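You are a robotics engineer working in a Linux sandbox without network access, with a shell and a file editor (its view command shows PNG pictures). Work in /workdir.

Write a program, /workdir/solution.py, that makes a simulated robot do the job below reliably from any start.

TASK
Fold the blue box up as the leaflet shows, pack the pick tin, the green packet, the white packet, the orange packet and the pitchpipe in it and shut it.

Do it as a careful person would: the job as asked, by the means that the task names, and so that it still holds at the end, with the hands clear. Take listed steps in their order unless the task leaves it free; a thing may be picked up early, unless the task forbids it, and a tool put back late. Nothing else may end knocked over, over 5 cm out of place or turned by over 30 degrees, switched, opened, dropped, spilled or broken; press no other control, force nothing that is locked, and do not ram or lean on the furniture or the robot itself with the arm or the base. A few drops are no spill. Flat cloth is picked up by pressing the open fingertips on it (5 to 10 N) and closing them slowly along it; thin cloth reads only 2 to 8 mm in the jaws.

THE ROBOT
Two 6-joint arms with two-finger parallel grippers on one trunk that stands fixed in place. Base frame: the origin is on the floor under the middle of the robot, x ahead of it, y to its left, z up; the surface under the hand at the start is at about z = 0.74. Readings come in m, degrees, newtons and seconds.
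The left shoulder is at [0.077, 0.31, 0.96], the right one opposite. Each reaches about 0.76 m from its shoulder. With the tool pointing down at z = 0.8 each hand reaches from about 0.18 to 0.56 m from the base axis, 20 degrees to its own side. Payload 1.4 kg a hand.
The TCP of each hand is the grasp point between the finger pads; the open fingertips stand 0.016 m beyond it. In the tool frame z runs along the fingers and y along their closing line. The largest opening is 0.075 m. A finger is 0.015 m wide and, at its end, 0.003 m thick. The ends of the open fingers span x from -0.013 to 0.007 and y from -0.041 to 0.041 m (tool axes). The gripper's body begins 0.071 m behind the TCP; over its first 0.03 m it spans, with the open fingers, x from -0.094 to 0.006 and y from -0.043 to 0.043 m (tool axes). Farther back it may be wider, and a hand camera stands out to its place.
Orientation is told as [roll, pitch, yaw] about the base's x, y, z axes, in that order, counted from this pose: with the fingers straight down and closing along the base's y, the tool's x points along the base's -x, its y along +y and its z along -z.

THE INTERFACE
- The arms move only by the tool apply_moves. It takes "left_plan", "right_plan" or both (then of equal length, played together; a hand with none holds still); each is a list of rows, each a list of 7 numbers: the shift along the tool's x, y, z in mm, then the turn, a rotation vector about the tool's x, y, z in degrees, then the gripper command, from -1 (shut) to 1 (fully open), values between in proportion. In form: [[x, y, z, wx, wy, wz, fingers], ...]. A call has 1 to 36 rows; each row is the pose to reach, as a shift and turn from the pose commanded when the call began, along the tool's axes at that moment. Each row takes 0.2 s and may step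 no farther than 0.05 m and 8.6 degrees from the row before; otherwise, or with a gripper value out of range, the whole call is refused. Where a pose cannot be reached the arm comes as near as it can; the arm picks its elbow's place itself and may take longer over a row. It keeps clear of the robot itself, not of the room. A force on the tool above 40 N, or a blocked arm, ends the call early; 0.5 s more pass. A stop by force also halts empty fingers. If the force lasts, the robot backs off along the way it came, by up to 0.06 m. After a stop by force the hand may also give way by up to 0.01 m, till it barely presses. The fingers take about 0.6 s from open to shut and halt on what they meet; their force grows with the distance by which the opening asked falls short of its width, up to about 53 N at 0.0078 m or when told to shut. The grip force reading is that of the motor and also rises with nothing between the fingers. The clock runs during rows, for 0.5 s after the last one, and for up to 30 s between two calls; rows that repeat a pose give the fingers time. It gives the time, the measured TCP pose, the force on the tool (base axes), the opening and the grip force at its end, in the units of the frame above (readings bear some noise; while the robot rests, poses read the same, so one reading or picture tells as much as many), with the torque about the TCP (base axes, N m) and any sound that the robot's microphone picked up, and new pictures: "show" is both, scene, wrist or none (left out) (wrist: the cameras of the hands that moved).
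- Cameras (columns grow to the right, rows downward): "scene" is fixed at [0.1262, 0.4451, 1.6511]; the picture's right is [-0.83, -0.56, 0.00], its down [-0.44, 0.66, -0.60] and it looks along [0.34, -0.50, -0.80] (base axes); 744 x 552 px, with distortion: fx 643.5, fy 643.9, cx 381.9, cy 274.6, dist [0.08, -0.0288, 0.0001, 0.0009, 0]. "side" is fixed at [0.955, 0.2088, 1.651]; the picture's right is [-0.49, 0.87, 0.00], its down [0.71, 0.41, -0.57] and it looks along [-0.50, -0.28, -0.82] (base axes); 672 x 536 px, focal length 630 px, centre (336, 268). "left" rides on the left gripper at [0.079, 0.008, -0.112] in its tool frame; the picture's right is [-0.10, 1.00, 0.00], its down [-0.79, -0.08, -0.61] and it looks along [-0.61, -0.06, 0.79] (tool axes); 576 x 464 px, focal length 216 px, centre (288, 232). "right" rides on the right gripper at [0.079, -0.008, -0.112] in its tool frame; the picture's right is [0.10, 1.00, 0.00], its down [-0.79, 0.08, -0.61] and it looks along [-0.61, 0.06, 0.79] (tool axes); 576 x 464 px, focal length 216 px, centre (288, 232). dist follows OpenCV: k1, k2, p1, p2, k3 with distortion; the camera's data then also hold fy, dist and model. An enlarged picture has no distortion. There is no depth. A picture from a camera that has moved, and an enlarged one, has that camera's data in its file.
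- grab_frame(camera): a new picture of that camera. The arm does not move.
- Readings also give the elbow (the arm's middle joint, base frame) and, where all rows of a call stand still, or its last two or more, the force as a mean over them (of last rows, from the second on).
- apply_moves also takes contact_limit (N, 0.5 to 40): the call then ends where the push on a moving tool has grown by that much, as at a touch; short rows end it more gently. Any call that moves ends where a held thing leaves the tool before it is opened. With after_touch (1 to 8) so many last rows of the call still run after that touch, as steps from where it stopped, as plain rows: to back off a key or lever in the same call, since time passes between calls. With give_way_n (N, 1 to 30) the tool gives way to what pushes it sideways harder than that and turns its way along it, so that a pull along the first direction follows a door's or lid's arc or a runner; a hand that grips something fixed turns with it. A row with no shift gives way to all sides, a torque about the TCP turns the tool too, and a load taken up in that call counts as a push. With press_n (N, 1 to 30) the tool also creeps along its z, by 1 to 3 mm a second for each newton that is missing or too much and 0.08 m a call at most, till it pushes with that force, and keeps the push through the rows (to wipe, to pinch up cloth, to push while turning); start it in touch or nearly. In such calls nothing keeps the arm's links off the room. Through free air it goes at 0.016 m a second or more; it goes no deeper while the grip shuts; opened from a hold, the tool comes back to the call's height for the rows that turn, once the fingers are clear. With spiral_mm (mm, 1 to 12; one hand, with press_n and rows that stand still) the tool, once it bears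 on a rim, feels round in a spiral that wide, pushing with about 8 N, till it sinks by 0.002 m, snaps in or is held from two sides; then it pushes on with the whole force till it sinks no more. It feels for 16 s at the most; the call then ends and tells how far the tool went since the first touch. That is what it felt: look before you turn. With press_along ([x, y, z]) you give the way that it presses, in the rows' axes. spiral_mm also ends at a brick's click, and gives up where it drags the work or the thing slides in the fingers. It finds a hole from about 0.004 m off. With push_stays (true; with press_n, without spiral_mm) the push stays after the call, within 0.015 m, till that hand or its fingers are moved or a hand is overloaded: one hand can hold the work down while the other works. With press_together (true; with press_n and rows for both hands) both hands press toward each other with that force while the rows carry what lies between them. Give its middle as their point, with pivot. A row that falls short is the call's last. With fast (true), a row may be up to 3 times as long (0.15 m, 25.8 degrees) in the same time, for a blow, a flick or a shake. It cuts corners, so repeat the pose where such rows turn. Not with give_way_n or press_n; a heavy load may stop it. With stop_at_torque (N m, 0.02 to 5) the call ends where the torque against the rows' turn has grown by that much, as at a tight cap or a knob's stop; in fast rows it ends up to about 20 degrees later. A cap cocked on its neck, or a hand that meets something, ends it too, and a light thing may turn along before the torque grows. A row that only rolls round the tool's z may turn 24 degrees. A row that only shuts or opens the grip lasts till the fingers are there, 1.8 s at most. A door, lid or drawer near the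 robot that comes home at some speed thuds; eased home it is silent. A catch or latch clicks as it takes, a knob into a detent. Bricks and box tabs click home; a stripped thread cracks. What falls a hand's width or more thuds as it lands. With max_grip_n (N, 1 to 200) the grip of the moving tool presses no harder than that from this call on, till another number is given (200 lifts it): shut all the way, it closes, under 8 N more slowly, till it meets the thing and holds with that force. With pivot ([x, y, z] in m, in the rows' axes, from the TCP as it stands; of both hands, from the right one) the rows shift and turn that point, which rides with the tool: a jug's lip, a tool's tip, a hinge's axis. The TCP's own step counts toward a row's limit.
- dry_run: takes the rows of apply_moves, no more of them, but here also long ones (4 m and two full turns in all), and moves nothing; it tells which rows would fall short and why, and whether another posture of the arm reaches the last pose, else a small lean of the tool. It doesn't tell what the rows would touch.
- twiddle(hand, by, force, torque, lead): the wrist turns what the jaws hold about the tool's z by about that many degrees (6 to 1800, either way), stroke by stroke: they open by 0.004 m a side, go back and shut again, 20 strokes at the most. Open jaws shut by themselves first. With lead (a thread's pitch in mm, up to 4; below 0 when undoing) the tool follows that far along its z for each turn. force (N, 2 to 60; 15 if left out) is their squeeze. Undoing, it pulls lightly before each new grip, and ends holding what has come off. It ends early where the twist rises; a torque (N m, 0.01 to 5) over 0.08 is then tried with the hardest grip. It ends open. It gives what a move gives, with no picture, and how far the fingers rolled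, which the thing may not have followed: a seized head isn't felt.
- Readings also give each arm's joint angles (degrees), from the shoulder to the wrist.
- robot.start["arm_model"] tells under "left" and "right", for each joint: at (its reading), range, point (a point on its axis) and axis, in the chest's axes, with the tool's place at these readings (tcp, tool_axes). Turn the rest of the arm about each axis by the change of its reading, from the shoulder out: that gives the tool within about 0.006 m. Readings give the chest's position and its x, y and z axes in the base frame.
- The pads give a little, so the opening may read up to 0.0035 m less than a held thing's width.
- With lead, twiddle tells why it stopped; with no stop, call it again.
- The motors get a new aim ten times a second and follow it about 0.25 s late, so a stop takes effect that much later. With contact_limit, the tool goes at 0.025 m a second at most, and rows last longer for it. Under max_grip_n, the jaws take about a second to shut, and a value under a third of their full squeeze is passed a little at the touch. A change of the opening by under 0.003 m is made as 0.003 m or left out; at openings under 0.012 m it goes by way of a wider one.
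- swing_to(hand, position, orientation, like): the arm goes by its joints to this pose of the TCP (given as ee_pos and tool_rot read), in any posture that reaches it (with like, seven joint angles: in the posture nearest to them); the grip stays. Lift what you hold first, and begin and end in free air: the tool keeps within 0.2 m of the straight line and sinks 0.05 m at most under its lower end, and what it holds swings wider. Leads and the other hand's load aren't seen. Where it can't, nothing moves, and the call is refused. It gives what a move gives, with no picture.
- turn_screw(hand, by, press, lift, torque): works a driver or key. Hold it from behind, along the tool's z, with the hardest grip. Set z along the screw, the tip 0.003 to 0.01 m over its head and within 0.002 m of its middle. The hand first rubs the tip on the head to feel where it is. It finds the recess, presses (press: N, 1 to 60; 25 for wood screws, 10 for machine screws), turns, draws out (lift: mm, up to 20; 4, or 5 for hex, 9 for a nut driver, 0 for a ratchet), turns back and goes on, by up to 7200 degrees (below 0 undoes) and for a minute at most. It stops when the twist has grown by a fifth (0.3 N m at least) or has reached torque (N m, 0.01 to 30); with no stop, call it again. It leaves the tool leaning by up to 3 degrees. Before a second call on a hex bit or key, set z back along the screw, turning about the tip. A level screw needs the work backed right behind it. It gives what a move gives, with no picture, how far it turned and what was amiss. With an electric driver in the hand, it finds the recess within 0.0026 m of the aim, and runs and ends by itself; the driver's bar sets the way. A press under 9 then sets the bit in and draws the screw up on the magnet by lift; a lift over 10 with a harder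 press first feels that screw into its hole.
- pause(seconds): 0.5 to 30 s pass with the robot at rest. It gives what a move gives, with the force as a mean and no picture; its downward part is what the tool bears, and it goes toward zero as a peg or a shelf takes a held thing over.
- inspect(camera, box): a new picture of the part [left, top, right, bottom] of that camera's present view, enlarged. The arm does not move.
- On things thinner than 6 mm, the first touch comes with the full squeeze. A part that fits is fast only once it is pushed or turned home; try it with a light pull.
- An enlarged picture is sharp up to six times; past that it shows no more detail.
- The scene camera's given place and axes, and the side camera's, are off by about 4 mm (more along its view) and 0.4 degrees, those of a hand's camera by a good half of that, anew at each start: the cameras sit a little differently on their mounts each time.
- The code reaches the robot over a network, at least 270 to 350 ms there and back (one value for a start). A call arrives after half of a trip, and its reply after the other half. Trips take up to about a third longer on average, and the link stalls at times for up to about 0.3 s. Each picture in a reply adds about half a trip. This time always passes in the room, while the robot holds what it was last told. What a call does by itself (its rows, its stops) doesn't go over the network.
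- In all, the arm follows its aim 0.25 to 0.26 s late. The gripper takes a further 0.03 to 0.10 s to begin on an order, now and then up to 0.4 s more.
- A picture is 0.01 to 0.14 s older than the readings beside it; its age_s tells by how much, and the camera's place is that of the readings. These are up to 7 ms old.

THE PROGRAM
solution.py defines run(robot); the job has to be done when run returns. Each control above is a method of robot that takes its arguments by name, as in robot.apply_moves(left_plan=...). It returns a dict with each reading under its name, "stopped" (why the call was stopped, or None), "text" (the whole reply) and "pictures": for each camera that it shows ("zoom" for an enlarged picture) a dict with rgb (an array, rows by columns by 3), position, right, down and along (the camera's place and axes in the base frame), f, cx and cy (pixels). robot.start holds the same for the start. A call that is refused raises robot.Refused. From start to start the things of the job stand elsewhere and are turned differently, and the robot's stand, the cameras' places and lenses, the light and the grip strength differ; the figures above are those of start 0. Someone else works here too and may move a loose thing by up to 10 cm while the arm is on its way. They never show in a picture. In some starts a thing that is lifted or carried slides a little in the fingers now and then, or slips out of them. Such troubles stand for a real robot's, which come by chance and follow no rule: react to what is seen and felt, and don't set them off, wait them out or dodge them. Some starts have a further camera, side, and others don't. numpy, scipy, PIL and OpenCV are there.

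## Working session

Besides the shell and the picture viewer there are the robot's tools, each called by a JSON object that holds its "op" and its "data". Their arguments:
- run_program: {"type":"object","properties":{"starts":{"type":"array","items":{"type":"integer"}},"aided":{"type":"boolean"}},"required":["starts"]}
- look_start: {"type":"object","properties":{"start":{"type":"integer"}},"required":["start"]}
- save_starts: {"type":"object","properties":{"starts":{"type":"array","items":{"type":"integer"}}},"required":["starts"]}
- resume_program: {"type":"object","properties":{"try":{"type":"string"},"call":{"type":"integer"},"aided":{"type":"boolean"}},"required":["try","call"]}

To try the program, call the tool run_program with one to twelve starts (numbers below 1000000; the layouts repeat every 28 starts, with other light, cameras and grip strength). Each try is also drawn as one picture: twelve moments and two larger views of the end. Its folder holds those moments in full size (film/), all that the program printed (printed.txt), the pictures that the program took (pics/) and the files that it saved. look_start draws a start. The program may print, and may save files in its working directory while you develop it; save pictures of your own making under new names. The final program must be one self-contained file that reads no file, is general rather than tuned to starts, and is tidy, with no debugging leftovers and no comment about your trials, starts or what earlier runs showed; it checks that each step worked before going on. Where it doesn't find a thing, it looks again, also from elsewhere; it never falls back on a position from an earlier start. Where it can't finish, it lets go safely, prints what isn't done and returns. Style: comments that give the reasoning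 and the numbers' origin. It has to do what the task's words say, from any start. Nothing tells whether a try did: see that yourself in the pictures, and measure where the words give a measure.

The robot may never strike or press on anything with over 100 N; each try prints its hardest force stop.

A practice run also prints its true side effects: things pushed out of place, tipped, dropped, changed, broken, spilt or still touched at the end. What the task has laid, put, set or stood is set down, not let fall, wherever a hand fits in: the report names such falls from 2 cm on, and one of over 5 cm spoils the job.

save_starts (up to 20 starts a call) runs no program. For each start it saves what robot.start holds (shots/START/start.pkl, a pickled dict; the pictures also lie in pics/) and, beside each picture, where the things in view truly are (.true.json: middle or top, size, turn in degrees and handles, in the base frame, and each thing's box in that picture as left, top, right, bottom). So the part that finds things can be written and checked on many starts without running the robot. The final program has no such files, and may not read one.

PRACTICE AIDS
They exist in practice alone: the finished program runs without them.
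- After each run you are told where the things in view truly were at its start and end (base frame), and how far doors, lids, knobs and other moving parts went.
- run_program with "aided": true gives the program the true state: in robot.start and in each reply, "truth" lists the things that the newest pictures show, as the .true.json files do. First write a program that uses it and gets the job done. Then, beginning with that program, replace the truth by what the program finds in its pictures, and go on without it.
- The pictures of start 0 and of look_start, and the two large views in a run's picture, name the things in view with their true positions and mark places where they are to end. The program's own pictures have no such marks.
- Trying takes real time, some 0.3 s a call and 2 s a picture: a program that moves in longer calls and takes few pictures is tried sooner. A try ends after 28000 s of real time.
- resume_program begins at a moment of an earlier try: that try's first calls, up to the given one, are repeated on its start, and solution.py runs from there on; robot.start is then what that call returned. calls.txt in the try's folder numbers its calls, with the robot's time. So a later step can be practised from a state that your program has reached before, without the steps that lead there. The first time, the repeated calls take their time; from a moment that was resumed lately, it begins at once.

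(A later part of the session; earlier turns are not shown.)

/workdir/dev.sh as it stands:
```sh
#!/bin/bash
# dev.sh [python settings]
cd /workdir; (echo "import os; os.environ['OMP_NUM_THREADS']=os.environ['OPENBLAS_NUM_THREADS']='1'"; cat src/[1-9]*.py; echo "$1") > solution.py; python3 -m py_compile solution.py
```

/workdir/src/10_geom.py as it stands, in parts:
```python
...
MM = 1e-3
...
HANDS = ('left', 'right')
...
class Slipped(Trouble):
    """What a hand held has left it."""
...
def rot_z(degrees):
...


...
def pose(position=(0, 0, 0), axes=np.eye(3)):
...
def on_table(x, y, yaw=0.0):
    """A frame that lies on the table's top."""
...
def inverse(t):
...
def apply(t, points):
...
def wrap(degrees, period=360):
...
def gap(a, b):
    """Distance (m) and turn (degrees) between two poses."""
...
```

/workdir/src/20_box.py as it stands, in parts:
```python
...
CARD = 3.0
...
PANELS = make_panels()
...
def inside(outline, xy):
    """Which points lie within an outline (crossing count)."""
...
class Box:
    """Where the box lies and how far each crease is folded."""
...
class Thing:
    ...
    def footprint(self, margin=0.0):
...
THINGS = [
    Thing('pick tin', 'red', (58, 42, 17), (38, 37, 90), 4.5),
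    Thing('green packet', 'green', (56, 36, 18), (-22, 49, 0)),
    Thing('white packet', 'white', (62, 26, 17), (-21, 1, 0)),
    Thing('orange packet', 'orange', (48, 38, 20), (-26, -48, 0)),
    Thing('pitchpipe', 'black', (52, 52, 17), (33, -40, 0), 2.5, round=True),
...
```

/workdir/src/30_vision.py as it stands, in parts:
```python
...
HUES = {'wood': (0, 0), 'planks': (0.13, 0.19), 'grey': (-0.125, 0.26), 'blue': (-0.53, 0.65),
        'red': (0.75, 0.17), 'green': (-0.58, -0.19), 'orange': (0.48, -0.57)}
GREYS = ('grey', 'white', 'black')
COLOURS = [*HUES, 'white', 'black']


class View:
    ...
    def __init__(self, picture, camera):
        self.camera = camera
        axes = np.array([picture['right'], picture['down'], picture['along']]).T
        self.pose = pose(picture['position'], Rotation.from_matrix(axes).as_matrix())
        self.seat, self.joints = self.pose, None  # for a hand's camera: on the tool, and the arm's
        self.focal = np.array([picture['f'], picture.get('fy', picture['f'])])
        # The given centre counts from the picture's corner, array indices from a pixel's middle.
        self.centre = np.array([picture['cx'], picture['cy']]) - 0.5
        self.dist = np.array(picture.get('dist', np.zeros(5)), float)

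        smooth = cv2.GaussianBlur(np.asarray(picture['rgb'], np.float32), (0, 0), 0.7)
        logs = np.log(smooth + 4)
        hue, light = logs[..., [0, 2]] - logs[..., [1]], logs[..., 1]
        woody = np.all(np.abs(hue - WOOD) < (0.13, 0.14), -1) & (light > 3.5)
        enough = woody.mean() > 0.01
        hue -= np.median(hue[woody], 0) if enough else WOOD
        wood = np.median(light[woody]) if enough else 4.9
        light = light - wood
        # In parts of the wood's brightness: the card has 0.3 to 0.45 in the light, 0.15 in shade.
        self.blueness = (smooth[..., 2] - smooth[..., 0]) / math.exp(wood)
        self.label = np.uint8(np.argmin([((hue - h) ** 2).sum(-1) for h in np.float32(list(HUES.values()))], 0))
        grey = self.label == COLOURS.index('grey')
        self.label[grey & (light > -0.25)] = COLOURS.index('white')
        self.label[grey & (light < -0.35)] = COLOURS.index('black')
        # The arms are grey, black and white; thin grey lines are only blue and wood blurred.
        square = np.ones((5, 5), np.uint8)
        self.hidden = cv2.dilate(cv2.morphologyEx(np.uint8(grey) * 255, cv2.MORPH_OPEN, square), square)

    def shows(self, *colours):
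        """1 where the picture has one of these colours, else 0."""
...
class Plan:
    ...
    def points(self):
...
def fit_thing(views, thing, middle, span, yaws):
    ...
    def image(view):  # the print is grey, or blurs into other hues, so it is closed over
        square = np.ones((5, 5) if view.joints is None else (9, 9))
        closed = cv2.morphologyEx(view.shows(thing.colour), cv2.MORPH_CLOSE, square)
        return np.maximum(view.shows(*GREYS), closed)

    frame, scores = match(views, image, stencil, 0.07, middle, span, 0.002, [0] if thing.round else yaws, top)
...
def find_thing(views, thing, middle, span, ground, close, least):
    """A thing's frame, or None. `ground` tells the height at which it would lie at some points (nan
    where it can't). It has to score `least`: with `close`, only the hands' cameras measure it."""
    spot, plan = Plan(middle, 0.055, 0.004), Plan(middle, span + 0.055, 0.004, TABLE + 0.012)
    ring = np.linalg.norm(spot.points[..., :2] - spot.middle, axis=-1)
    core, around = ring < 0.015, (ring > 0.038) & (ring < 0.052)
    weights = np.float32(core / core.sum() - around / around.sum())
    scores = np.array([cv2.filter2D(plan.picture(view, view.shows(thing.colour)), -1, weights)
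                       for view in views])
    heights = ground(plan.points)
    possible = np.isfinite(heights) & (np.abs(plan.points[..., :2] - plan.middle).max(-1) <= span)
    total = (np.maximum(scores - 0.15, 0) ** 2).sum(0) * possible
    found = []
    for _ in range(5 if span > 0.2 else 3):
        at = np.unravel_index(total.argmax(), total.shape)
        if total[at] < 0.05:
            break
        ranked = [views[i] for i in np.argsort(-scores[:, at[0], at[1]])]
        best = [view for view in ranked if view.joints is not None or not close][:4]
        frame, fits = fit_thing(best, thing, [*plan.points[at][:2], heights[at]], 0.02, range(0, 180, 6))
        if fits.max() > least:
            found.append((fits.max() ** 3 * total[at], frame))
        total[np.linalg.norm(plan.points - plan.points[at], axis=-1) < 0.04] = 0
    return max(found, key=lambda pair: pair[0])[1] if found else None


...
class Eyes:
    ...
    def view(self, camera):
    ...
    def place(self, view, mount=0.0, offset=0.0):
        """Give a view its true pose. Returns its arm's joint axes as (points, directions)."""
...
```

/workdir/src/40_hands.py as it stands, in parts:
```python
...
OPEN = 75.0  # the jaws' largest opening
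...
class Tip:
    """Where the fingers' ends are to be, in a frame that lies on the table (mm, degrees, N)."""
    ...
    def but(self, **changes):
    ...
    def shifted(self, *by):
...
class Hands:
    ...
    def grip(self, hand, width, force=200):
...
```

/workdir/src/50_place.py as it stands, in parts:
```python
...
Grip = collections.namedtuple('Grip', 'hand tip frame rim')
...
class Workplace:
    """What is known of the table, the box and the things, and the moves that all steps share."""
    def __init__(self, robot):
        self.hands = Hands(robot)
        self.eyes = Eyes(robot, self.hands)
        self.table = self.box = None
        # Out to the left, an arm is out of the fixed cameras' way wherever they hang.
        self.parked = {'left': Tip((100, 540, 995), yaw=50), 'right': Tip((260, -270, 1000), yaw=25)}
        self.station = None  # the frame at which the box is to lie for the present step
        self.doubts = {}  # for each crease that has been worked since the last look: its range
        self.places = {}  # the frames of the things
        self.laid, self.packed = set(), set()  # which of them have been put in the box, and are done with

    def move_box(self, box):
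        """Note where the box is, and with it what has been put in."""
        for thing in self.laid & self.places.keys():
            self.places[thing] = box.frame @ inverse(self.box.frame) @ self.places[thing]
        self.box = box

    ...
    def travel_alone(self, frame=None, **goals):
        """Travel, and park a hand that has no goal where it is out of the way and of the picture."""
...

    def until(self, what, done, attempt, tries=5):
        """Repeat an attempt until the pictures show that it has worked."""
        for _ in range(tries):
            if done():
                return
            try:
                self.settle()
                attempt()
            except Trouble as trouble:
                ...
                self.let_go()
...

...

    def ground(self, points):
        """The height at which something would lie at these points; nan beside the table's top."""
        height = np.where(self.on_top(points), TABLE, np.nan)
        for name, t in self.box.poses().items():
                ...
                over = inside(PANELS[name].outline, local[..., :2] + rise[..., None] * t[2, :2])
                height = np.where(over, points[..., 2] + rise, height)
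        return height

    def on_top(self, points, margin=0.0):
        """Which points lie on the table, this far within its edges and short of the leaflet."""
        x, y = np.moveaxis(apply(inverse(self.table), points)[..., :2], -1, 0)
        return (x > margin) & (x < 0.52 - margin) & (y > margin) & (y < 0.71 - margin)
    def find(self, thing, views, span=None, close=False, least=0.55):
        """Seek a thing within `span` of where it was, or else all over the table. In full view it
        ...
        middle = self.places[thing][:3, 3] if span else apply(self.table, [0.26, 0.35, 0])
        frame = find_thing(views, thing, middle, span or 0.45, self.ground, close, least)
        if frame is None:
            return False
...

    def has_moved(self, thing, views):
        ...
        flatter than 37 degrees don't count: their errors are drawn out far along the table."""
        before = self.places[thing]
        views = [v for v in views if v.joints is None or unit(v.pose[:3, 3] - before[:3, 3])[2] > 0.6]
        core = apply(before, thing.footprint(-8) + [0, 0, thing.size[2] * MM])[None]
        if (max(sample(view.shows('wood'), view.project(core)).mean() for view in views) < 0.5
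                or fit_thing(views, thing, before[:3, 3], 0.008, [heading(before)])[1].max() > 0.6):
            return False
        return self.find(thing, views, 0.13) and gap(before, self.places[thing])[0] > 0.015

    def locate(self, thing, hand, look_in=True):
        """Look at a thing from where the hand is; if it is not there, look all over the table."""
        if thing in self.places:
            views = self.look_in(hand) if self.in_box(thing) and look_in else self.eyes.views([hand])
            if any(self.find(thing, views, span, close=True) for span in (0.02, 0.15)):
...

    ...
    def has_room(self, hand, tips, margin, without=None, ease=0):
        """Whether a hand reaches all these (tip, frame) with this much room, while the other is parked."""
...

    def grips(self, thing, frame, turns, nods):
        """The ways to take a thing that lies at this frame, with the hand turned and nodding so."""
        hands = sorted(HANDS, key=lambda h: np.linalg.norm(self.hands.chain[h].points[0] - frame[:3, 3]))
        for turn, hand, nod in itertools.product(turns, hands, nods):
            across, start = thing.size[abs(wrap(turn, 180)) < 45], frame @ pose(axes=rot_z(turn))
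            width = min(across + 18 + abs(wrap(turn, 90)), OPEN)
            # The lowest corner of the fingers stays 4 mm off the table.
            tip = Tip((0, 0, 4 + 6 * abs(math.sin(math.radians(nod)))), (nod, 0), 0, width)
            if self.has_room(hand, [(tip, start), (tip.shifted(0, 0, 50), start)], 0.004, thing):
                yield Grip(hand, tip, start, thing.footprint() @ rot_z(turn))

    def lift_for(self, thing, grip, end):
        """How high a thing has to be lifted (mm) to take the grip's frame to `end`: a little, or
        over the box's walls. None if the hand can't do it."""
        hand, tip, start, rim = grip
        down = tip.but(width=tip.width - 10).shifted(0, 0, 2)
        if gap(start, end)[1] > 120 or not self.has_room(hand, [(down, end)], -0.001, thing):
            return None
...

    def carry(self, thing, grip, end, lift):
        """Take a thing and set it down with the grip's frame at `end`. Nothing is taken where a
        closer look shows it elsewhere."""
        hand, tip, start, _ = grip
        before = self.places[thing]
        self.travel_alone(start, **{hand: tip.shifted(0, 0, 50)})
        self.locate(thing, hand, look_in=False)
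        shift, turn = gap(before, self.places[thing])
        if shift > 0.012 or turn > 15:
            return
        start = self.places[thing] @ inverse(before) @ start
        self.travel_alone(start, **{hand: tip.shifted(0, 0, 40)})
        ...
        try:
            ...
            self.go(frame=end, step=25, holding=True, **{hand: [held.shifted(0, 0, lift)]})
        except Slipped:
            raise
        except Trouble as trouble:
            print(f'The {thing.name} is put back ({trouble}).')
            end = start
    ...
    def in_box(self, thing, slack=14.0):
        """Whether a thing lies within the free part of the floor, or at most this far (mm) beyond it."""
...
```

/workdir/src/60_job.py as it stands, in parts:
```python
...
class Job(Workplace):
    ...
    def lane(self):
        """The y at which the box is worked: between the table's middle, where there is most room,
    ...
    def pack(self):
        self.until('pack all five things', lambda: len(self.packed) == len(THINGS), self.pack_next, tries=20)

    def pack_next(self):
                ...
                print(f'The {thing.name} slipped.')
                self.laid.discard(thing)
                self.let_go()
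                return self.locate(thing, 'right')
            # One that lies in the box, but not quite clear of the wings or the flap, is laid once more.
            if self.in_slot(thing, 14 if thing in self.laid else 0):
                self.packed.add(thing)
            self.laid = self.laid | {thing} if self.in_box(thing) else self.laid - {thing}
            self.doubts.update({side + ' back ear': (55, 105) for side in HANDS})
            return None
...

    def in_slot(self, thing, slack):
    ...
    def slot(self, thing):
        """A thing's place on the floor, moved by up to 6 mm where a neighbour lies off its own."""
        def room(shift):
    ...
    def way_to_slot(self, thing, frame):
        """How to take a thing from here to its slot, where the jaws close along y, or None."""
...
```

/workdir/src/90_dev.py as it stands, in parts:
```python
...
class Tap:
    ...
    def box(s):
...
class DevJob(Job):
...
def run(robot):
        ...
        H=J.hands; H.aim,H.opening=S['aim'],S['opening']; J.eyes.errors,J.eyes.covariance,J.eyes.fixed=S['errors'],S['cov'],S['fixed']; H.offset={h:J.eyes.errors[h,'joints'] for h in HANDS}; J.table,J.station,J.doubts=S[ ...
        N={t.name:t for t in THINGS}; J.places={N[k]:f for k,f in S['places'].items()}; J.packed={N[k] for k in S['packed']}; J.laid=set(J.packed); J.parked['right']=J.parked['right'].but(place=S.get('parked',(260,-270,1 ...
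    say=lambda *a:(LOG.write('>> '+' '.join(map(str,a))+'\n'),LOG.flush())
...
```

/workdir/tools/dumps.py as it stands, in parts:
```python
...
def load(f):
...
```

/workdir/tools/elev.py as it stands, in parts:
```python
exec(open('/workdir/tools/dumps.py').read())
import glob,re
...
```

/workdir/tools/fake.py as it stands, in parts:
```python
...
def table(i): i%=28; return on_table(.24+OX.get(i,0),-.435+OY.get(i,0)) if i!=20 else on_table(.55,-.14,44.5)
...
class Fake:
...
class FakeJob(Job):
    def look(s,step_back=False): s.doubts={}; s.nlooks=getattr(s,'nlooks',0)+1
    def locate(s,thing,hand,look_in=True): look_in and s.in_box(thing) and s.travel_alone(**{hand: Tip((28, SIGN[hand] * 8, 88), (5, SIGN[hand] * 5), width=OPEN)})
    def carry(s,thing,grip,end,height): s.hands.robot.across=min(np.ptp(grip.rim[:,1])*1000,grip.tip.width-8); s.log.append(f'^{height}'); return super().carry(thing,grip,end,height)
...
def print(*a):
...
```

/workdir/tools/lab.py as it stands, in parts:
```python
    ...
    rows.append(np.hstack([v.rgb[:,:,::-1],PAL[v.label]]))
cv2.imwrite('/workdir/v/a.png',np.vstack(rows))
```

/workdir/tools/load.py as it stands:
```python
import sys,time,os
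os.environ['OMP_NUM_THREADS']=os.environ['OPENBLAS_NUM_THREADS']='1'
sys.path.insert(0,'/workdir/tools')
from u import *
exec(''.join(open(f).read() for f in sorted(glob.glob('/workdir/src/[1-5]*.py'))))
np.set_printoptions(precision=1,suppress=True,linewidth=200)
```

```bash
cd /workdir && python3 - <<'E'
import sys
sys.path.insert(0,'tools'); from sub import sub
sub('30_vision.py',[
("COLOURS = [*HUES, 'white', 'black']\n","COLOURS = [*HUES, 'white', 'black', 'pink']  # pink is red or orange under glare\n"),
("""        self.label[grey & (light < -0.35)] = COLOURS.index('black')
""","""        self.label[grey & (light < -0.35)] = COLOURS.index('black')
        self.label[(self.label == COLOURS.index('planks')) & (light > -0.4)] = COLOURS.index('pink')
"""),
("""        return np.maximum(view.shows(*GREYS), closed)
""","""        return np.maximum(view.shows(*GREYS, *['pink'] * (thing.colour in ('red', 'orange'))), closed)
"""),
("""    total = (np.maximum(scores - 0.15, 0) ** 2).sum(0) * possible
""","""    total = (np.maximum(scores - 0.15, 0) ** 2).sum(0)
    total[plan.half, plan.half] += 0.05 * (span < 0.03)  # glare may have taken its colour
    total *= possible
"""),
])
sub('50_place.py',[
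("""        self.laid, self.packed = set(), set()  # which of them have been put in the box, and are done with
""","""        self.laid = collections.Counter()  # how often each of those in the box has been put there
        self.packed = set()  # those that are done with
"""),
("for thing in self.laid & self.places.keys():","for thing in self.laid.keys() & self.places.keys():"),
("""    def ground(self, points):
        \"\"\"The height at which something would lie at these points; nan beside the table's top.\"\"\"
""","""    def ground(self, thing, points):
        \"\"\"The height at which a thing would lie at these points; nan beside the table's top.\"\"\"
"""),
("""                height = np.where(over, points[..., 2] + rise, height)
        return height
""","""                height = np.where(over, points[..., 2] + rise, height)
        for other in self.packed - {thing}:  # it may have slipped and fallen on one of these
            over = inside(apply(self.places[other], other.footprint())[:, :2], points[..., :2])
            height = np.where(over, self.places[other][2, 3] + other.size[2] * MM, height)
        return height
"""),
("""        frame = find_thing(views, thing, middle, span or 0.45, self.ground, close, least)
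""","""        ground = functools.partial(self.ground, thing)
        frame = find_thing(views, thing, middle, span or 0.45, ground, close, least)
"""),
("""        return self.find(thing, views, 0.13) and gap(before, self.places[thing])[0] > 0.015

    def locate(self, thing, hand, look_in=True):""","""        if self.find(thing, views, 0.13) and gap(before, self.places[thing])[0] > 0.025:
            return True
        self.places[thing] = before  # so little is within the errors, and left to the close look
        return False

    def locate(self, thing, hand):"""),
("if self.in_box(thing) and look_in else","if self.in_box(thing) else"),
(("    def grips(self","    def lift_for("),'''    def grips(self, thing, frame, turns, nods):
        """The ways to take a thing that lies at this frame, with the hand turned and nodding so. In the
        box, where room is short and places are known to 2 mm, the jaws open less and may be off its middle."""
        tight = np.abs(apply(inverse(self.box.frame), frame[:3, 3])).max() < 0.07
        play, margin, offsets = (10, -0.001, (0, 4, -4, 8, -8, 12, -12)) if tight else (18, 0.004, (0,))
        hands = sorted(HANDS, key=lambda h: np.linalg.norm(self.hands.chain[h].points[0] - frame[:3, 3]))
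        for offset, turn, hand, nod in itertools.product(offsets, turns, hands, nods):
            across, start = thing.size[abs(wrap(turn, 180)) < 45], frame @ pose(axes=rot_z(turn))
            width = min(across + play + abs(wrap(turn, 90)), OPEN)
            # The lowest corner of the fingers stays 4 mm off the table.
            tip = Tip((offset, 0, 4 + 6 * abs(math.sin(math.radians(nod)))), (nod, 0), 0, width)
            if self.has_room(hand, [(tip, start), (tip.shifted(0, 0, 50), start)], margin, thing):
                yield Grip(hand, tip, start, thing.footprint() @ rot_z(turn))

'''),
("""        down = tip.but(width=tip.width - 10).shifted(0, 0, 2)
""","""        down = tip.but(width=np.ptp(rim[:, 1]) / MM + 8).shifted(0, 0, 2)
"""),
("""    def carry(self, thing, grip, end, lift):
        \"\"\"Take a thing and set it down with the grip's frame at `end`. Nothing is taken where a
        closer look shows it elsewhere.\"\"\"
        hand, tip, start, _ = grip
        before = self.places[thing]
        self.travel_alone(start, **{hand: tip.shifted(0, 0, 50)})
        self.locate(thing, hand, look_in=False)
        shift, turn = gap(before, self.places[thing])
        if shift > 0.012 or turn > 15:
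            return
""","""    def still_there(self, thing, hand, tip, frame):
        \"\"\"Measure a thing from above a tip, and tell whether it lies about where it was thought to.
        The camera of a hand that leans hangs low, so such a hand stays higher if there is room.\"\"\"
        before, above = self.places[thing], tip.shifted(0, 0, 50)
        higher = above.shifted(0, 0, 2.5 * max(0, np.linalg.norm(tip.lean) - 26))
        self.travel_alone(frame, **{hand: higher if self.has_room(hand, [(higher, frame)], 0.01) else above})
        self.locate(thing, hand)
        shift, turn = gap(before, self.places[thing])
        return shift < 0.012 and turn < 15

    def carry(self, thing, grip, end, lift):
        \"\"\"Take a thing and set it down with the grip's frame at `end`. Nothing is taken where a
        closer look shows it elsewhere.\"\"\"
        hand, tip, start, _ = grip
        before = self.places[thing]
        if not self.still_there(thing, hand, tip, start):
            return
"""),
("""        before = self.places[thing]
        self.travel_alone(end, **{hand: tip.shifted(0, 0, 50)})
        self.locate(thing, hand, look_in=False)
        if gap(before, self.places[thing])[0] > 0.012:
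            return
""","""        if not self.still_there(thing, hand, tip, end):
            return
"""),
])
sub('60_job.py',[
("                self.laid.discard(thing)\n","                del self.laid[thing]\n"),
("""            # One that lies in the box, but not quite clear of the wings or the flap, is laid once more.
            if self.in_slot(thing, 14 if thing in self.laid else 0):
                self.packed.add(thing)
            self.laid = self.laid | {thing} if self.in_box(thing) else self.laid - {thing}
""","""            # One that lies in the box, but not clear of the wings or the flap, is laid up to twice more.
            if self.in_slot(thing, (0, 2, 14)[min(self.laid[thing], 2)]):
                self.packed.add(thing)
            self.laid[thing] += 1
            if not self.in_box(thing):
                del self.laid[thing]
"""),
])
E
sed -i 's/J.laid=set(J.packed)/J.laid=collections.Counter(J.packed)/' src/90_dev.py
sed -i 's/def locate(s,thing,hand,look_in=True): look_in and s.in_box/def locate(s,thing,hand): s.in_box/' tools/fake.py
cat > tools/relay.py <<'E'
src=open('/workdir/tools/fake.py').read().split("if __name__")[0]; exec(src)
for i in eval(sys.argv[1]):
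    f=Fake(i%28); J=FakeJob(f); O=pickle.load(open('/workdir/tools/offsets.pkl','rb')); J.hands.offset=O[i%len(O)]; J.i=i; f.job=J
    J.table=table(i); J.parked['right']=J.parked['right'].shifted(0,min(0,J.table[1,3]*1000+435),0); edge=apply(J.table,[0,.355,0])[0]
    ang={**{n:90 for n in PANELS},'floor':0,'back':10,'lid':0,'flap':60}
    J.box=Box(on_table(max(0.35,edge+.08)-.005,J.lane()-.005,-3),ang); out=''
    for k,th in enumerate(THINGS):
        out+=' '+th.name[:2]+':'
        for dx,dy,a in ((-12,0,0),(-8,2,5),(-5,0,0),(5,0,0),(10,0,0),(0,6,0),(0,-6,0),(0,0,15)):
            J.places[th]=J.box.frame@pose(((th.slot[0]+dx)*MM,(th.slot[1]+dy)*MM,CARD*MM),rot_z(th.slot[2]+a))
            if J.in_slot(th,0): out+='.'; continue
            w=J.way_to_slot(th,J.places[th]); out+='X' if not w else str(int(abs(w[0].tip.place[0])//4))
        J.places[th]=J.box.frame@pose((th.slot[0]*MM,th.slot[1]*MM,CARD*MM),rot_z(th.slot[2])); J.packed.add(th)
    builtins.print(i,out,flush=True)
E
time python3 tools/relay.py '[0,2,7,9,27,33,59]'
```

```text
0  pi:........ gr:00...... wh:00...... or:00...... pi:0.......
2  pi:........ gr:00...... wh:00...... or:00...... pi:0.......
7  pi:........ gr:00...... wh:00...... or:00...... pi:0.......
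9  pi:........ gr:00...... wh:00...... or:00...... pi:0.......
27  pi:........ gr:00...... wh:00...... or:00...... pi:0.......
33  pi:........ gr:00...... wh:00...... or:00...... pi:0.......
59  pi:........ gr:00...... wh:00...... or:00...... pi:0.......
real	0m4.278s
user	0m3.790s
sys	0m0.122s
```

```bash
cd /workdir && python3 - <<'E'
s=open('tools/relay.py').read()
s=s.replace("((-12,0,0),(-8,2,5),(-5,0,0),(5,0,0),(10,0,0),(0,6,0),(0,-6,0),(0,0,15))","[(np.random.uniform(-15,-7)*(1 if th.slot[0]<0 else -1.4),np.random.normal(0,2.5),np.random.normal(0,4)) for _ in range(12)]")
s=s.replace("J.places[th]=J.box.frame@pose((th.slot[0]*MM,th.slot[1]*MM,CARD*MM)","J.places[th]=J.box.frame@pose(((th.slot[0]+np.random.normal(0,2.5))*MM,(th.slot[1]+np.random.normal(0,2))*MM,CARD*MM)")
open('tools/relay.py','w').write(s)
E
python3 tools/relay.py '[0,2,7,9,27,33,59]'
```

```text
0  pi:0.X0.0000000 gr:000.00X0.000 wh:000000000000 or:3000000.X000 pi:0.000.00000.
2  pi:0..0XXX00013 gr:00X000000000 wh:000000000000 or:00000000000X pi:0000000000.0
7  pi:10XXX002.0X0 gr:00000000000. wh:000000000000 or:00000X0..000 pi:000.0.000.00
9  pi:X10011000000 gr:00.0X0000000 wh:000000000000 or:0000.0000000 pi:000.00000000
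27  pi:X30010010XX0 gr:00X10000.020 wh:000000000000 or:00.0000000.0 pi:00000.0000..
33  pi:.X020100X110 gr:000000.00X00 wh:000000000000 or:000000000..0 pi:00...00000.0
59  pi:000000.X0.0X gr:002000000000 wh:000000000000 or:0.0000X00000 pi:00..000.0000
```

```bash
cd /workdir && sed -i 's/(0, 4, -4, 8, -8, 12, -12)/(0, 5, -5, 10, -10)/' src/50_place.py && grep "END fold_wings" runs/105_start161/log.txt && ./dev.sh "STOP=None"
```

```text
>> END fold_wings call 306 t=584 real=794 cpu=40
```

{"op": "resume_program", "data": {"try": "105_start145", "call": 249, "aided": true}}

```text
start 145: the program ran to its end; ended at 856 s after 159 calls; force stops 0; side effects: none; picture: runs/106_start145/film.png
truly, at the start (base frame, m): blue box middle [0.445, -0.033, 0.741], turned -88.0 degrees; pick tin middle [0.483, 0.184, 0.748], turned -4.0 degrees; blue box inside top [0.447, -0.033, 0.743], turned -88.0 degrees; green packet middle [0.613, 0.202, 0.749], turned -117.0 degrees; white packet middle [0.4, 0.199, 0.748], turned -169.0 degrees; orange packet middle [0.45, -0.349, 0.75], turned -139.0 degrees; pitchpipe middle [0.604, -0.327, 0.748], turned 1.0 degrees; hand brush middle [0.405, 0.385, 0.889], turned -88.0 degrees; blue box right front ear middle [0.35, -0.145, 0.741], turned to -0.0 degrees (shut 90.0, open 0.0); sponge middle [0.402, 0.675, 0.866]; blue box inner wall middle [0.296, -0.036, 0.741], turned to 0.0 degrees (shut 90.0, open 0.0); blue box wall top middle [0.323, -0.036, 0.741], turned to -0.0 degrees (shut 90.0, open 0.0); blue box front wall middle [0.35, -0.035, 0.741], turned to -0.0 degrees (shut 90.0, open 0.0); blue box right side middle [0.448, -0.143, 0.741], turned to 0.0 degrees (shut 90.0, open 0.0); sanding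 block middle [0.485, 0.675, 0.865], turned -84.0 degrees; maple blank middle [0.574, 0.57, 0.862], turned -90.0 degrees
truly, at the end (base frame, m): blue box middle [0.335, -0.089, 0.741], turned -91.0 degrees; pick tin middle [0.372, -0.052, 0.751], turned -91.0 degrees; blue box inside top [0.337, -0.089, 0.743], turned -91.0 degrees; green packet middle [0.317, -0.039, 0.752], turned -1.0 degrees; white packet middle [0.312, -0.087, 0.751], turned 178.0 degrees; orange packet middle [0.308, -0.138, 0.753], turned 178.0 degrees; pitchpipe middle [0.369, -0.131, 0.751], turned 1.0 degrees; blue box right lid wing middle [0.337, -0.171, 0.773], turned to 89.0 degrees (shut 90.0, open 0.0); blue box right side middle [0.334, -0.175, 0.765], turned to 89.3 degrees (shut 90.0, open 0.0); blue box right front ear middle [0.266, -0.145, 0.765], turned to 89.6 degrees (shut 90.0, open 0.0); blue box wall top middle [0.267, -0.087, 0.789], turned to 89.9 degrees (shut 90.0, open 0.0); blue box lid middle [0.342, -0.089, 0.79], turned to 91.3 degrees (shut 90.0, open 0.0); blue box lid flap middle [0.275, -0.088, 0.773], turned to 88.0 degrees (shut 90.0, open 0.0); blue box inner wall middle [0.27, -0.088, 0.765], turned to 89.3 degrees (shut 90.0, open 0.0); blue box front wall middle [0.263, -0.087, 0.765], turned to 89.4 degrees (shut 90.0, open 0.0); blue box right back ear middle [0.402, -0.15, 0.765], turned to 89.7 degrees (shut 90.0, open 0.0)
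truly, parts that move: blue box right front ear turns from 90 (shut) to 0 (open) degrees: -0 at the start, -32.5 to 157.7 on the way, 89.6 at the end; blue box inner wall turns from 90 (shut) to 0 (open) degrees: 0 at the start, 0 to 110.6 on the way, 89.3 at the end; blue box wall top turns from 90 (shut) to 0 (open) degrees: -0 at the start, -0 to 94 on the way, 89.9 at the end; blue box front wall turns from 90 (shut) to 0 (open) degrees: -0 at the start, -0 to 90.5 on the way, 89.4 at the end; blue box right side turns from 90 (shut) to 0 (open) degrees: 0 at the start, -0.1 to 147.9 on the way, 89.3 at the end; blue box right back ear turns from 90 (shut) to 0 (open) degrees: 0 at the start, -32.4 to 162.2 on the way, 89.7 at the end; blue box left front ear turns from 90 (shut) to 0 (open) degrees: -0 at the start, -38.7 to 159.1 on the way, 89.6 at the end; blue box left side turns from 90 (shut) to 0 (open) degrees: 0 at the start, -0.1 to 149.5 on the way, 89.3 at the end
done
```

```bash
cd /workdir && cat > exp/x44.py <<'E'
STOP=None
_carry=Workplace.carry; DONE=set()
ERR={'pick tin':('lay',9,0),'green packet':('lay',-12,0),'white packet':('drop',5,42),'orange packet':('lay',-13,0),'pitchpipe':('drop',-30,10)}
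def carry(s,thing,grip,end,lift):
    tight=np.abs(apply(inverse(s.box.frame),end[:3,3])).max()<.07
    if tight and thing not in DONE:
        kind,dx,dy=ERR[thing.name]; end=s.box.frame@pose((dx*MM,dy*MM,0))@inverse(s.box.frame)@end; g0=s.go
        def go(**k):
            if k.get('step')==12 and k.get('holding'):
                DONE.add(thing); print('FORCED',kind,thing.name)
                if kind=='drop':
                    s.hands.grip(grip.hand,s.hands.width(grip.hand)+10); s.places[thing]=keep; raise Slipped('test')
            return g0(**k)
        keep=s.places[thing]; s.go=go
        try: return _carry(s,thing,grip,end,lift)
        finally: del s.go
    return _carry(s,thing,grip,end,lift)
DevJob.carry=carry
E
./dev.sh "$(cat exp/x44.py)"
```

```text
(no output)
```

{"op": "resume_program", "data": {"try": "105_start161", "call": 306, "aided": true}}

```text
start 161: the program ran to its end; ended at 1030 s after 267 calls; force stops 0; side effects: none; picture: runs/107_start161/film.png
truly, at the start (base frame, m): blue box middle [0.457, -0.124, 0.741], turned -106.0 degrees; pick tin middle [0.37, 0.152, 0.748], turned -33.0 degrees; blue box inside top [0.459, -0.125, 0.743], turned -106.0 degrees; green packet middle [0.638, 0.002, 0.749], turned 37.0 degrees; white packet middle [0.669, 0.127, 0.748], turned 93.0 degrees; orange packet middle [0.323, -0.283, 0.75], turned 78.0 degrees; pitchpipe middle [0.409, -0.353, 0.748], turned -73.0 degrees; hand brush middle [0.405, 0.385, 0.889], turned -88.0 degrees; blue box right front ear middle [0.333, -0.203, 0.741], turned to -0.0 degrees (shut 90.0, open 0.0); blue box inner wall middle [0.314, -0.083, 0.741], turned to 0.0 degrees (shut 90.0, open 0.0); blue box wall top middle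 [0.34, -0.09, 0.741], turned to -0.0 degrees (shut 90.0, open 0.0); sponge middle [0.402, 0.675, 0.866]; blue box front wall middle [0.366, -0.098, 0.741], turned to -0.0 degrees (shut 90.0, open 0.0); blue box right side middle [0.426, -0.23, 0.741], turned to 0.0 degrees (shut 90.0, open 0.0); sanding block middle [0.485, 0.675, 0.865], turned -84.0 degrees; maple blank middle [0.574, 0.57, 0.862], turned -90.0 degrees
truly, at the end (base frame, m): blue box middle [0.356, -0.078, 0.741], turned -95.0 degrees; blue box inside top [0.358, -0.078, 0.743], turned -95.0 degrees; blue box right lid wing middle [0.353, -0.16, 0.771], turned to 89.6 degrees (shut 90.0, open 0.0); blue box right side middle [0.348, -0.165, 0.765], turned to 89.4 degrees (shut 90.0, open 0.0); blue box wall top middle [0.288, -0.072, 0.788], turned to 91.6 degrees (shut 90.0, open 0.0); blue box lid middle [0.363, -0.079, 0.789], turned to 92.3 degrees (shut 90.0, open 0.0); blue box lid flap middle [0.296, -0.073, 0.77], turned to 87.3 degrees (shut 90.0, open 0.0); blue box front wall middle [0.284, -0.072, 0.765], turned to 89.4 degrees (shut 90.0, open 0.0); blue box inner wall middle [0.291, -0.072, 0.765], turned to 87.5 degrees (shut 90.0, open 0.0); sponge middle [0.402, 0.675, 0.866]; blue box back wall middle [0.428, -0.085, 0.765], turned to 87.3 degrees (shut 90.0, open 0.0); hand brush middle [0.405, 0.385, 0.889], turned -88.0 degrees; blue box left lid wing middle [0.367, 0.001, 0.771], turned to 95.4 degrees (shut 90.0, open 0.0); blue box left side middle [0.364, 0.008, 0.765], turned to 89.9 degrees (shut 90.0, open 0.0); sanding block middle [0.485, 0.675, 0.865], turned -84.0 degrees
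truly, parts that move: blue box right front ear turns from 90 (shut) to 0 (open) degrees: -0 at the start, -34.9 to 155.1 on the way, 89.6 at the end; blue box inner wall turns from 90 (shut) to 0 (open) degrees: 0 at the start, 0 to 110.2 on the way, 87.5 at the end; blue box wall top turns from 90 (shut) to 0 (open) degrees: -0 at the start, -0 to 96.4 on the way, 91.6 at the end; blue box front wall turns from 90 (shut) to 0 (open) degrees: -0 at the start, -0 to 90.6 on the way, 89.4 at the end; blue box right side turns from 90 (shut) to 0 (open) degrees: 0 at the start, -0.1 to 148.4 on the way, 89.4 at the end; blue box right back ear turns from 90 (shut) to 0 (open) degrees: 0 at the start, -34.8 to 161.6 on the way, 89.9 at the end; blue box left front ear turns from 90 (shut) to 0 (open) degrees: -0 at the start, -32.6 to 159.7 on the way, 89.6 at the end; blue box left side turns from 90 (shut) to 0 (open) degrees: 0 at the start, -0.1 to 148 on the way, 89.9 at the end
done
```

```bash
cd /workdir && grep -E "LOCATE|>>|stopped" runs/107_start161/log.txt | cut -c1-130; python3 - <<'E'
exec(open('/workdir/tools/dumps.py').read())
import re
L=open('/workdir/runs/107_start161/log.txt').read().split('\n'); ims=[]
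for i,l in enumerate(L):
    if 'LOCATE' in l and any('look_in' in x for x in L[i-3:i]):
        n=int(l.split()[0]); d,W,views=load(f'/workdir/runs/107_start161/look{n:03d}.pkl'); v=[v for v in views if v.joints is not None][0]
        im=np.ascontiguousarray(v.rgb[0:260,130:450,::-1]); cv2.putText(im,str(n),(3,15),0,.5,(0,255,255),1); ims.append(im)
while len(ims)%4: ims.append(ims[0]*0)
cv2.imwrite('/workdir/v/a.png',np.vstack([np.hstack(ims[k:k+4]) for k in range(0,len(ims),4)]))
E
```

```text
310 LOCATE still_there:1414 3p pick :(3,-10)-3 moved 8
>> FORCED lay pick tin
322 LOCATE carry:1449 3p pick :(-1,-2)-1 moved 6
329 LOCATE still_there:1414 3p green:(6,-3)-1 moved 20
336 LOCATE still_there:1414 3p green:(4,-3)-1 moved 2
>> FORCED lay green packet
348 LOCATE carry:1449 3p green:(-1,-1)1 moved 4
358 LOCATE still_there:1414 3p green:(-1,-3)1 moved 2
370 LOCATE carry:1449 3p green:(-1,-4)-3 moved 2
379 LOCATE still_there:1414 3p white:(-0,-6)-3 moved 6
390 LOCATE carry:1449 3p white:(2,-3)-2 moved 2
397 LOCATE still_there:1414 3p white:(-0,-5)-2 moved 3
>> FORCED drop white packet
>> The white packet slipped.
409 LOCATE pack_next:2016 3p white:(5,-3)-2 moved 149
418 LOCATE still_there:1414 3p white:(1,-3)-2 moved 18
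426 LOCATE still_there:1414 3p white:(-1,-3)-2 moved 2
438 LOCATE carry:1449 3p white:(-1,-2)2 moved 0
445 LOCATE still_there:1414 3p orang:(4,2)0 moved 4
>> FORCED lay orange packet
457 LOCATE carry:1449 3p orang:(0,-2)1 moved 0
465 LOCATE still_there:1414 3p orang:(0,-2)1 moved 0
477 LOCATE carry:1449 3p orang:(-1,-3)1 moved 1
484 LOCATE still_there:1414 3p pitch:(4,-1)0 moved 4
>> FORCED drop pitchpipe
>> The pitchpipe slipped.
515 LOCATE pack_next:2016 18p pitch:(1,-2)0 moved 250
524 LOCATE still_there:1414 3p pitch:(-1,-4)0 moved 3
536 LOCATE carry:1449 3p pitch:(-0,-4)0 moved 8
>> END pack call 539 t=943 real=408 cpu=23
>> END shut call 572 t=1017 real=512 cpu=30
>> END withdraw call 573 t=1029 real=519 cpu=30
```

View /workdir/v/a.png

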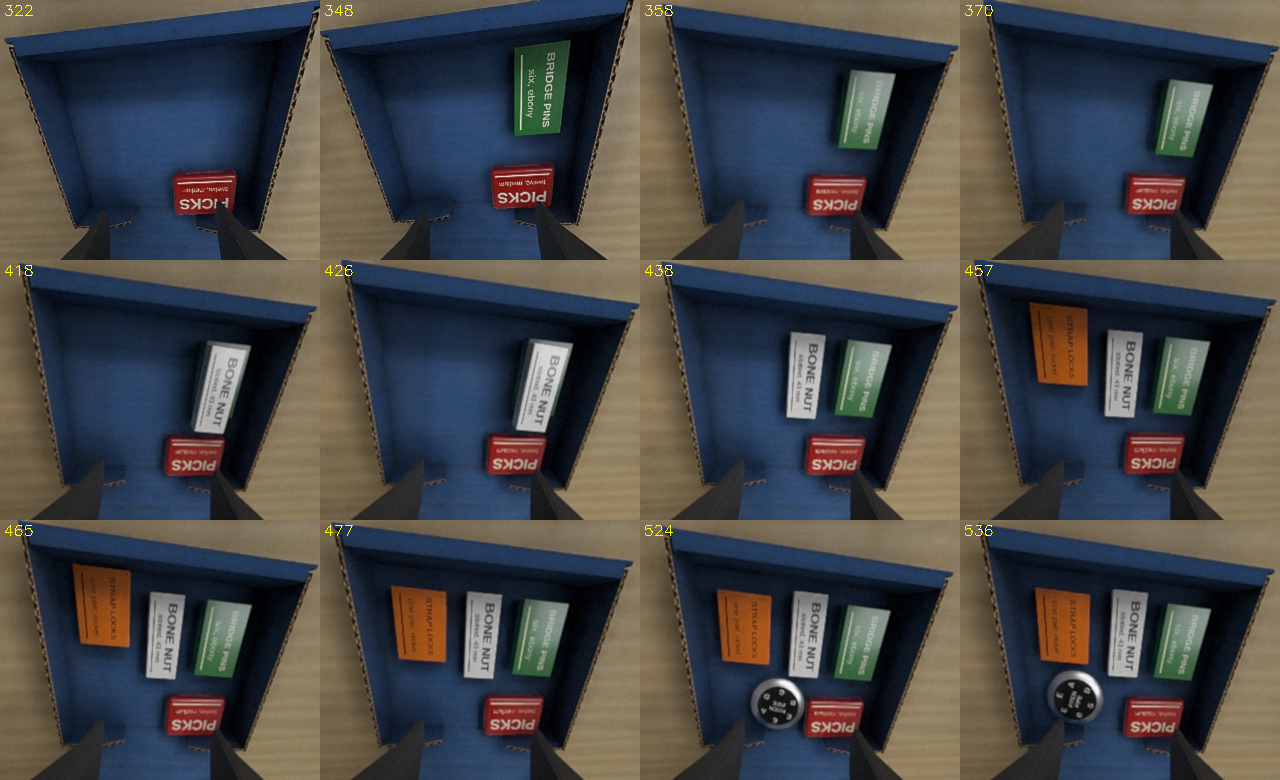

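```bash
cd /workdir && python3 - <<'E'
import sys
sys.path.insert(0,'tools'); from sub import sub
sub('50_place.py',[("""        except Slipped:
            raise
""","""        except Slipped:
            self.places[thing] = on_table(*self.hands.tip(hand)[:2, 3])  # the first place to look
            raise
""")])
E
cat tools/l3.sh; for d in runs/105_start*; do echo "== $d"; grep -E "^>> (Could|The|refound|[0-9]+ RESYNC|NOSIDE)|FAILED|out of reach" $d/log.txt | cut -c1-150 | uniq | head -8; grep -E "LOOK until" $d/log.txt | wc -l; done
```

```text
#!/bin/bash
# l3.sh run: one line per step: calls, then the main events
python3 - $1 <<'P'
import sys,re,collections
ev=[];last=None
for l in open(f'/workdir/runs/{sys.argv[1]}/log.txt',errors='ignore'):
    w=l.split()
    if not w: continue
    if l.startswith('>> END'): print(f'{w[2]}@{w[4]}:',' '.join(ev)[:330]); ev=[]
    elif l.startswith('>> Could'): ev.append('!'+re.search(r'\((.{0,28})',l)[1].split(')')[0]+'!')
    elif l.startswith('>> NOT') or l.startswith('>> CRASH'): print(' '.join(ev)[:400],l.strip()[:70]); ev=[]
    elif l.startswith('>> '):
        if 'RESYNC' not in l: ev.append('{'+l[3:30].strip()+'}')
    elif 'LOOK until' in l: ev.append('['+','.join(x for x in w[7:] if re.match(r'[a-z]+:',x) and not x.startswith(('top','inner:9','inner:10')))+']' if 'FAILED' not in l else '[FAILED]'); last=None
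    elif len(w)>1 and w[1].split(':')[0] in('prise','sweep','drag','tow','lift_front','lock_front','press_wall','roll_tray','fork_flap','swing_lid','tuck_flap','press_lid','carry'):
        k=w[1].split(':')[0]
        if k!=last: ev.append(k)
        last=k
    elif 'LOOK settle' in l: last=None
    if 'click' in l: ev.append('CLICK')
if ev: print(' '.join(ev)[:400])
P
== runs/105_start140
22
== runs/105_start142
>> NOSIDE
>> 279 RESYNC left confirm_aim:1051
24
== runs/105_start145
>> NOSIDE
>> The green packet slipped.
>> refound 16 white:(-2,1)1
>> refound 20 white:(-2,1)1
>> refound 16 white:(-2,1)1
>> refound 17 white:(-2,1)1
>> refound 16 white:(-2,1)1
35
== runs/105_start147
25
== runs/105_start149
23
== runs/105_start151
23
== runs/105_start153
>> NOSIDE
>> refound 22 green:(-1,13)85
>> refound 10 green:(1,3)1
>> refound 10 green:(-9,5)85
>> refound 8 green:(-4,11)55
>> refound 18 orang:(-5,-16)80
26
== runs/105_start154
>> NOSIDE
>> 241 RESYNC left confirm_aim:1051
>> The pick tin slipped.
23
== runs/105_start158
>> refound 20 white:(1,2)-1
>> refound 88 pick :(31,85)73
23
== runs/105_start161
>> Could not shut the lid (stopped in row 13 (right hand): the force on the tool passed its limit at 40 N (the readings are from after the stop); the 
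>> Could not shut the lid (stopped in row 12 (right hand): the force on the tool passed its limit at 40 N (the readings are from after the stop); the 
>> 511 RESYNC right confirm_aim:1051
31
== runs/105_start165
>> NOSIDE
>> 285 RESYNC left confirm_aim:1051
21
== runs/105_start167
26
```

```bash
cd /workdir && for r in 153 158 147 167 142 154; do echo "== $r"; tools/l3.sh 105_start$r | cut -c1-260; done; grep -B3 -A6 "refound 88" runs/105_start158/log.txt | cut -c1-150
```

```text
== 153
survey@23: {NOSIDE}
lay_out@88: carry drag {refound 22 green:(-1,13)85} drag {refound 10 green:(1,3)1} drag drag []
raise_sides@138: prise [ls:22(20)] sweep [ls:86(86),lfe:-23(-23),lbe:-24(-23)] prise [rs:16(16)] sweep [rs:85(85),rfe:-18(-18),rbe:-18(-18)]
turn_ears@194: [ls:80(80),lfe:91(91)] {refound 10 green:(-9,5)85} [ls:86(87),lbe:94(94)] [rs:80(81),rfe:87(88)] [rs:85(86),rbe:92(91)]
build_front@216: lift_front lock_front CLICK {refound 8 green:(-4,11)55} [front:89(90),ls:90(90),rs:89(88)]
crease_back@228: roll_tray {refound 18 orang:(-5,-16)80} [floor:0(0),back:37(37)]
fold_flap@244: fork_flap [back:6(37),flap:58(58)]
fold_wings@303: sweep [lw:1(0)] sweep [lw:50(49)] sweep [lw:95(96)] tow sweep [rw:91(91)]
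pack@425: carry [lbe:93(94),rbe:90(91)] carry [lbe:92(94),rbe:89(91)] carry [lbe:94(94),rbe:90(91)] carry [lbe:92(94),rbe:90(91)] carry [lbe:92(94),rbe:90(91)] carry [lbe:93(94),rbe:90(91)] carry [lbe:92(94),rbe:89(91)] carry [lbe:93(94),rbe:90(91)] carry [lbe
shut@454: swing_lid tuck_flap press_lid [back:88(87),lid:92(91),flap:70(89)]
withdraw@455: 
== 158
survey@61: 
lay_out@140: carry {refound 20 white:(1,2)-1} drag drag []
raise_sides@196: prise {refound 88 pick :(31,85)73} [ls:18(16)] sweep [ls:84(84),lfe:-13(-14),lbe:-14(-14)] prise [rs:13(13)] sweep [rs:83(84),rfe:-12(-12),rbe:-14(-12)]
turn_ears@260: [ls:79(80),lfe:91(91)] [ls:85(85),lbe:93(93)] [rs:79(80),rfe:89(90)] [rs:84(84),rbe:95(93)]
build_front@285: lift_front lock_front CLICK [front:89(91),ls:89(89),rs:90(88)]
crease_back@299: roll_tray [floor:0(0),back:39(38)]
fold_flap@317: fork_flap [back:8(8),flap:64(63)]
fold_wings@359: sweep [lw:17(16)] sweep [lw:96(97)] sweep [ls:83(89),rw:88(89)]
pack@482: carry [lbe:92(93),rbe:95(93)] carry [lbe:94(93),rbe:94(93)] carry [lbe:91(93),rbe:92(93)] carry [lbe:95(93),rbe:93(93)] carry [lbe:91(93),rbe:92(93)] carry [lbe:92(93),rbe:93(93)] carry [lbe:93(93),rbe:93(93)]
shut@515: swing_lid tuck_flap press_lid [back:88(89),lid:93(93),flap:69(87)]
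withdraw@516: 
== 147
survey@35: 
lay_out@117: carry drag drag []
raise_sides@176: prise [ls:21(20)] sweep [ls:84(84),lfe:-12(-13),lbe:-13(-13)] prise [rs:18(18)] sweep [rs:83(83),rfe:-11(-11),rbe:-12(-11)]
turn_ears@240: [ls:79(79),lfe:92(92)] [ls:84(84),lbe:92(92)] [rs:79(80),rfe:89(90)] [rs:84(84),rbe:93(92)]
build_front@265: lift_front lock_front CLICK [front:89(90),ls:89(89),rs:89(89)]
crease_back@279: roll_tray [floor:0(0),back:38(38)]
fold_flap@297: fork_flap [back:8(8),flap:63(62)]
fold_wings@339: sweep [lw:49(49)] sweep [lw:96(96)] sweep [rw:89(90)]
pack@499: carry [lbe:93(92),rbe:92(92)] carry [lbe:95(92),rbe:90(92)] carry [lbe:90(92),rbe:90(92)] carry [lbe:91(92),rbe:92(92)] carry [lbe:94(92),rbe:92(92)] carry [lbe:91(92),rbe:92(92)] carry [lbe:91(92),rbe:91(92)] carry [lbe:91(92),rbe:91(92)] carry [lbe
shut@532: swing_lid tuck_flap press_lid [back:88(87),lid:92(92),flap:62(89),lfe:99(90)]
withdraw@533: 
== 167
survey@34: 
lay_out@68: drag drag []
raise_sides@123: prise [ls:21(20)] sweep [ls:84(85),lfe:-15(-16),lbe:-16(-16)] prise [rs:18(19)] sweep [rs:83(84),rfe:-12(-12),rbe:-13(-12)]
turn_ears@187: [ls:80(79),lfe:91(90)] [ls:85(85),lbe:94(94)] [rs:79(80),rfe:88(88)] [rs:84(84),rbe:93(92)]
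build_front@211: lift_front lock_front CLICK [front:89(90),ls:90(89),rs:90(89)]
crease_back@224: roll_tray [floor:0(0),back:37(36)]
fold_flap@242: fork_flap [back:7(7),flap:62(62)]
fold_wings@284: sweep [lw:19(20)] sweep [lw:99(98)] sweep [rw:89(90)]
pack@450: carry [lbe:102(94),rbe:93(92)] carry [lbe:93(94),rbe:91(92)] carry [lbe:92(94),rbe:89(92)] carry [lbe:94(94),rbe:95(92)] carry [lbe:92(94),rbe:91(92)] carry [lbe:92(94),rbe:92(92)] carry [lbe:105(94),rbe:89(92)] carry [lbe:93(94),rbe:91(92)] carry [l
shut@483: swing_lid tuck_flap press_lid [back:88(87),lid:92(91),flap:65(89),lfe:97(90)]
withdraw@484: 
== 142
survey@23: {NOSIDE}
lay_out@107: carry drag drag drag []
raise_sides@157: prise [ls:17(15)] sweep [ls:84(85),lfe:-18(-18),lbe:-19(-18)] prise [rs:11(12)] sweep [rs:84(84),rfe:-15(-15),rbe:-17(-15)]
turn_ears@213: [ls:78(79),lfe:92(92)] [ls:85(86),lbe:92(91)] [rs:80(81),rfe:88(88)] [rs:85(85),rbe:92(91)]
build_front@236: lift_front lock_front CLICK [front:88(90),ls:89(89),rs:90(88)]
crease_back@248: roll_tray [floor:0(0),back:38(37)]
fold_flap@264: fork_flap [back:7(37),flap:60(60)]
fold_wings@303: sweep [lw:15(15)] sweep [lw:98(98)] sweep [rw:92(93)]
pack@420: carry [lbe:90(85),rbe:94(91)] carry [lbe:89(85),rbe:91(91)] carry [lbe:88(85),rbe:91(91)] carry [lbe:89(85),rbe:89(91)] carry [lbe:89(85),rbe:90(91)] carry [lbe:90(85),rbe:94(91)] carry [lbe:87(85),rbe:91(91)] carry [lbe:87(85),rbe:91(91)]
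shut@449: swing_lid tuck_flap press_lid [back:88(88),lid:93(94),flap:68(85)]
withdraw@452: 
== 154
survey@30: {NOSIDE}
lay_out@72: carry drag drag []
raise_sides@119: prise [ls:19(18)] sweep [ls:84(84),lfe:-14(-14),lbe:-15(-14)] prise [rs:15(16)] sweep [rs:83(84),rfe:-13(-13),rbe:-14(-13)]
turn_ears@175: [ls:79(79),lfe:90(91)] [ls:85(85),lbe:92(91)] [rs:80(81),rfe:89(89)] [rs:84(84),rbe:91(90)]
build_front@198: lift_front lock_front CLICK [front:88(90),inner:69(90),ls:89(89),rs:90(88)]
crease_back@210: roll_tray [floor:-0(0),back:37(37)]
fold_flap@226: fork_flap [back:6(37),flap:57(57)]
fold_wings@265: sweep [lw:13(13)] sweep [lw:95(95)] sweep [rw:89(90)]
pack@374: carry {The pick tin slipped.} [] carry [lbe:84(82),rbe:89(90)] carry [lbe:82(82),rbe:89(90)] carry [lbe:84(82),rbe:90(90)] carry [lbe:83(82),rbe:89(90)] carry [lbe:83(82),rbe:90(90)] carry [lbe:83(82),rbe:90(90)]
shut@403: swing_lid tuck_flap press_lid [back:87(87),lid:92(91),flap:68(90),lbe:82(90)]
withdraw@404: 
140 LOOK until:1189 4p 0.5s 1100/1070 e(1,4)0.1 s(1,-6)-3
>> END lay_out call 140 t=200 real=275 cpu=22
141 prise:1676 r(-2,106,69)w74F(-3,-4,0) box(1,4,2)0/0 
>> refound 88 pick :(31,85)73
144 LOOK prise:1676 3p 0.7s 728/709 e(1,4)0.1 s(1,-6)-3
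145 prise:1678 r(-0,105,20)w74F(0,0,0) box(1,4,2)0/0 
146 prise:1679 r(0,101,2)w74F(2,7,20) box(1,4,1)0/0 
147 prise:1681 r(0,100,2)w67F(2,6,18) box(1,6,1)0/0 
148 prise:1684 r(-0,80,5)w2F(2,1,4) box(1,8,1)0/0 ls:16 
149 prise:1687 r(-0,95,33)w72F(0,0,-3) box(1,-0,2)1/0 
```

```bash
cd /workdir && grep -E "pick :" runs/105_start158/log.txt | cut -c1-120; sed -i "s/def until(self, what, done, attempt, tries=5)/def until(self, what, done, attempt, tries=7)/" src/50_place.py; sed -i "s/self.pack_next, tries=20)/self.pack_next, tries=30)/" src/60_job.py; RAW=1 R=1.3 python3 tools/ov.py 105_start158 140 144
```

```text
SURVEY table [ 244. -437.] -0.5 box [433.5 -69. ] -36 bias [-8.4 -1.2] pick :(-2,-2)-5 green:(0,3)0 white:(-1,3)-2 orang
>> refound 88 pick :(31,85)73
363 LOCATE carry:1400 3p pick :(3,3)-5 moved 87
370 LOCATE carry:1400 3p pick :(-1,-3)1 moved 7
382 LOCATE carry:1428 3p pick :(1,3)-3 moved 10
```

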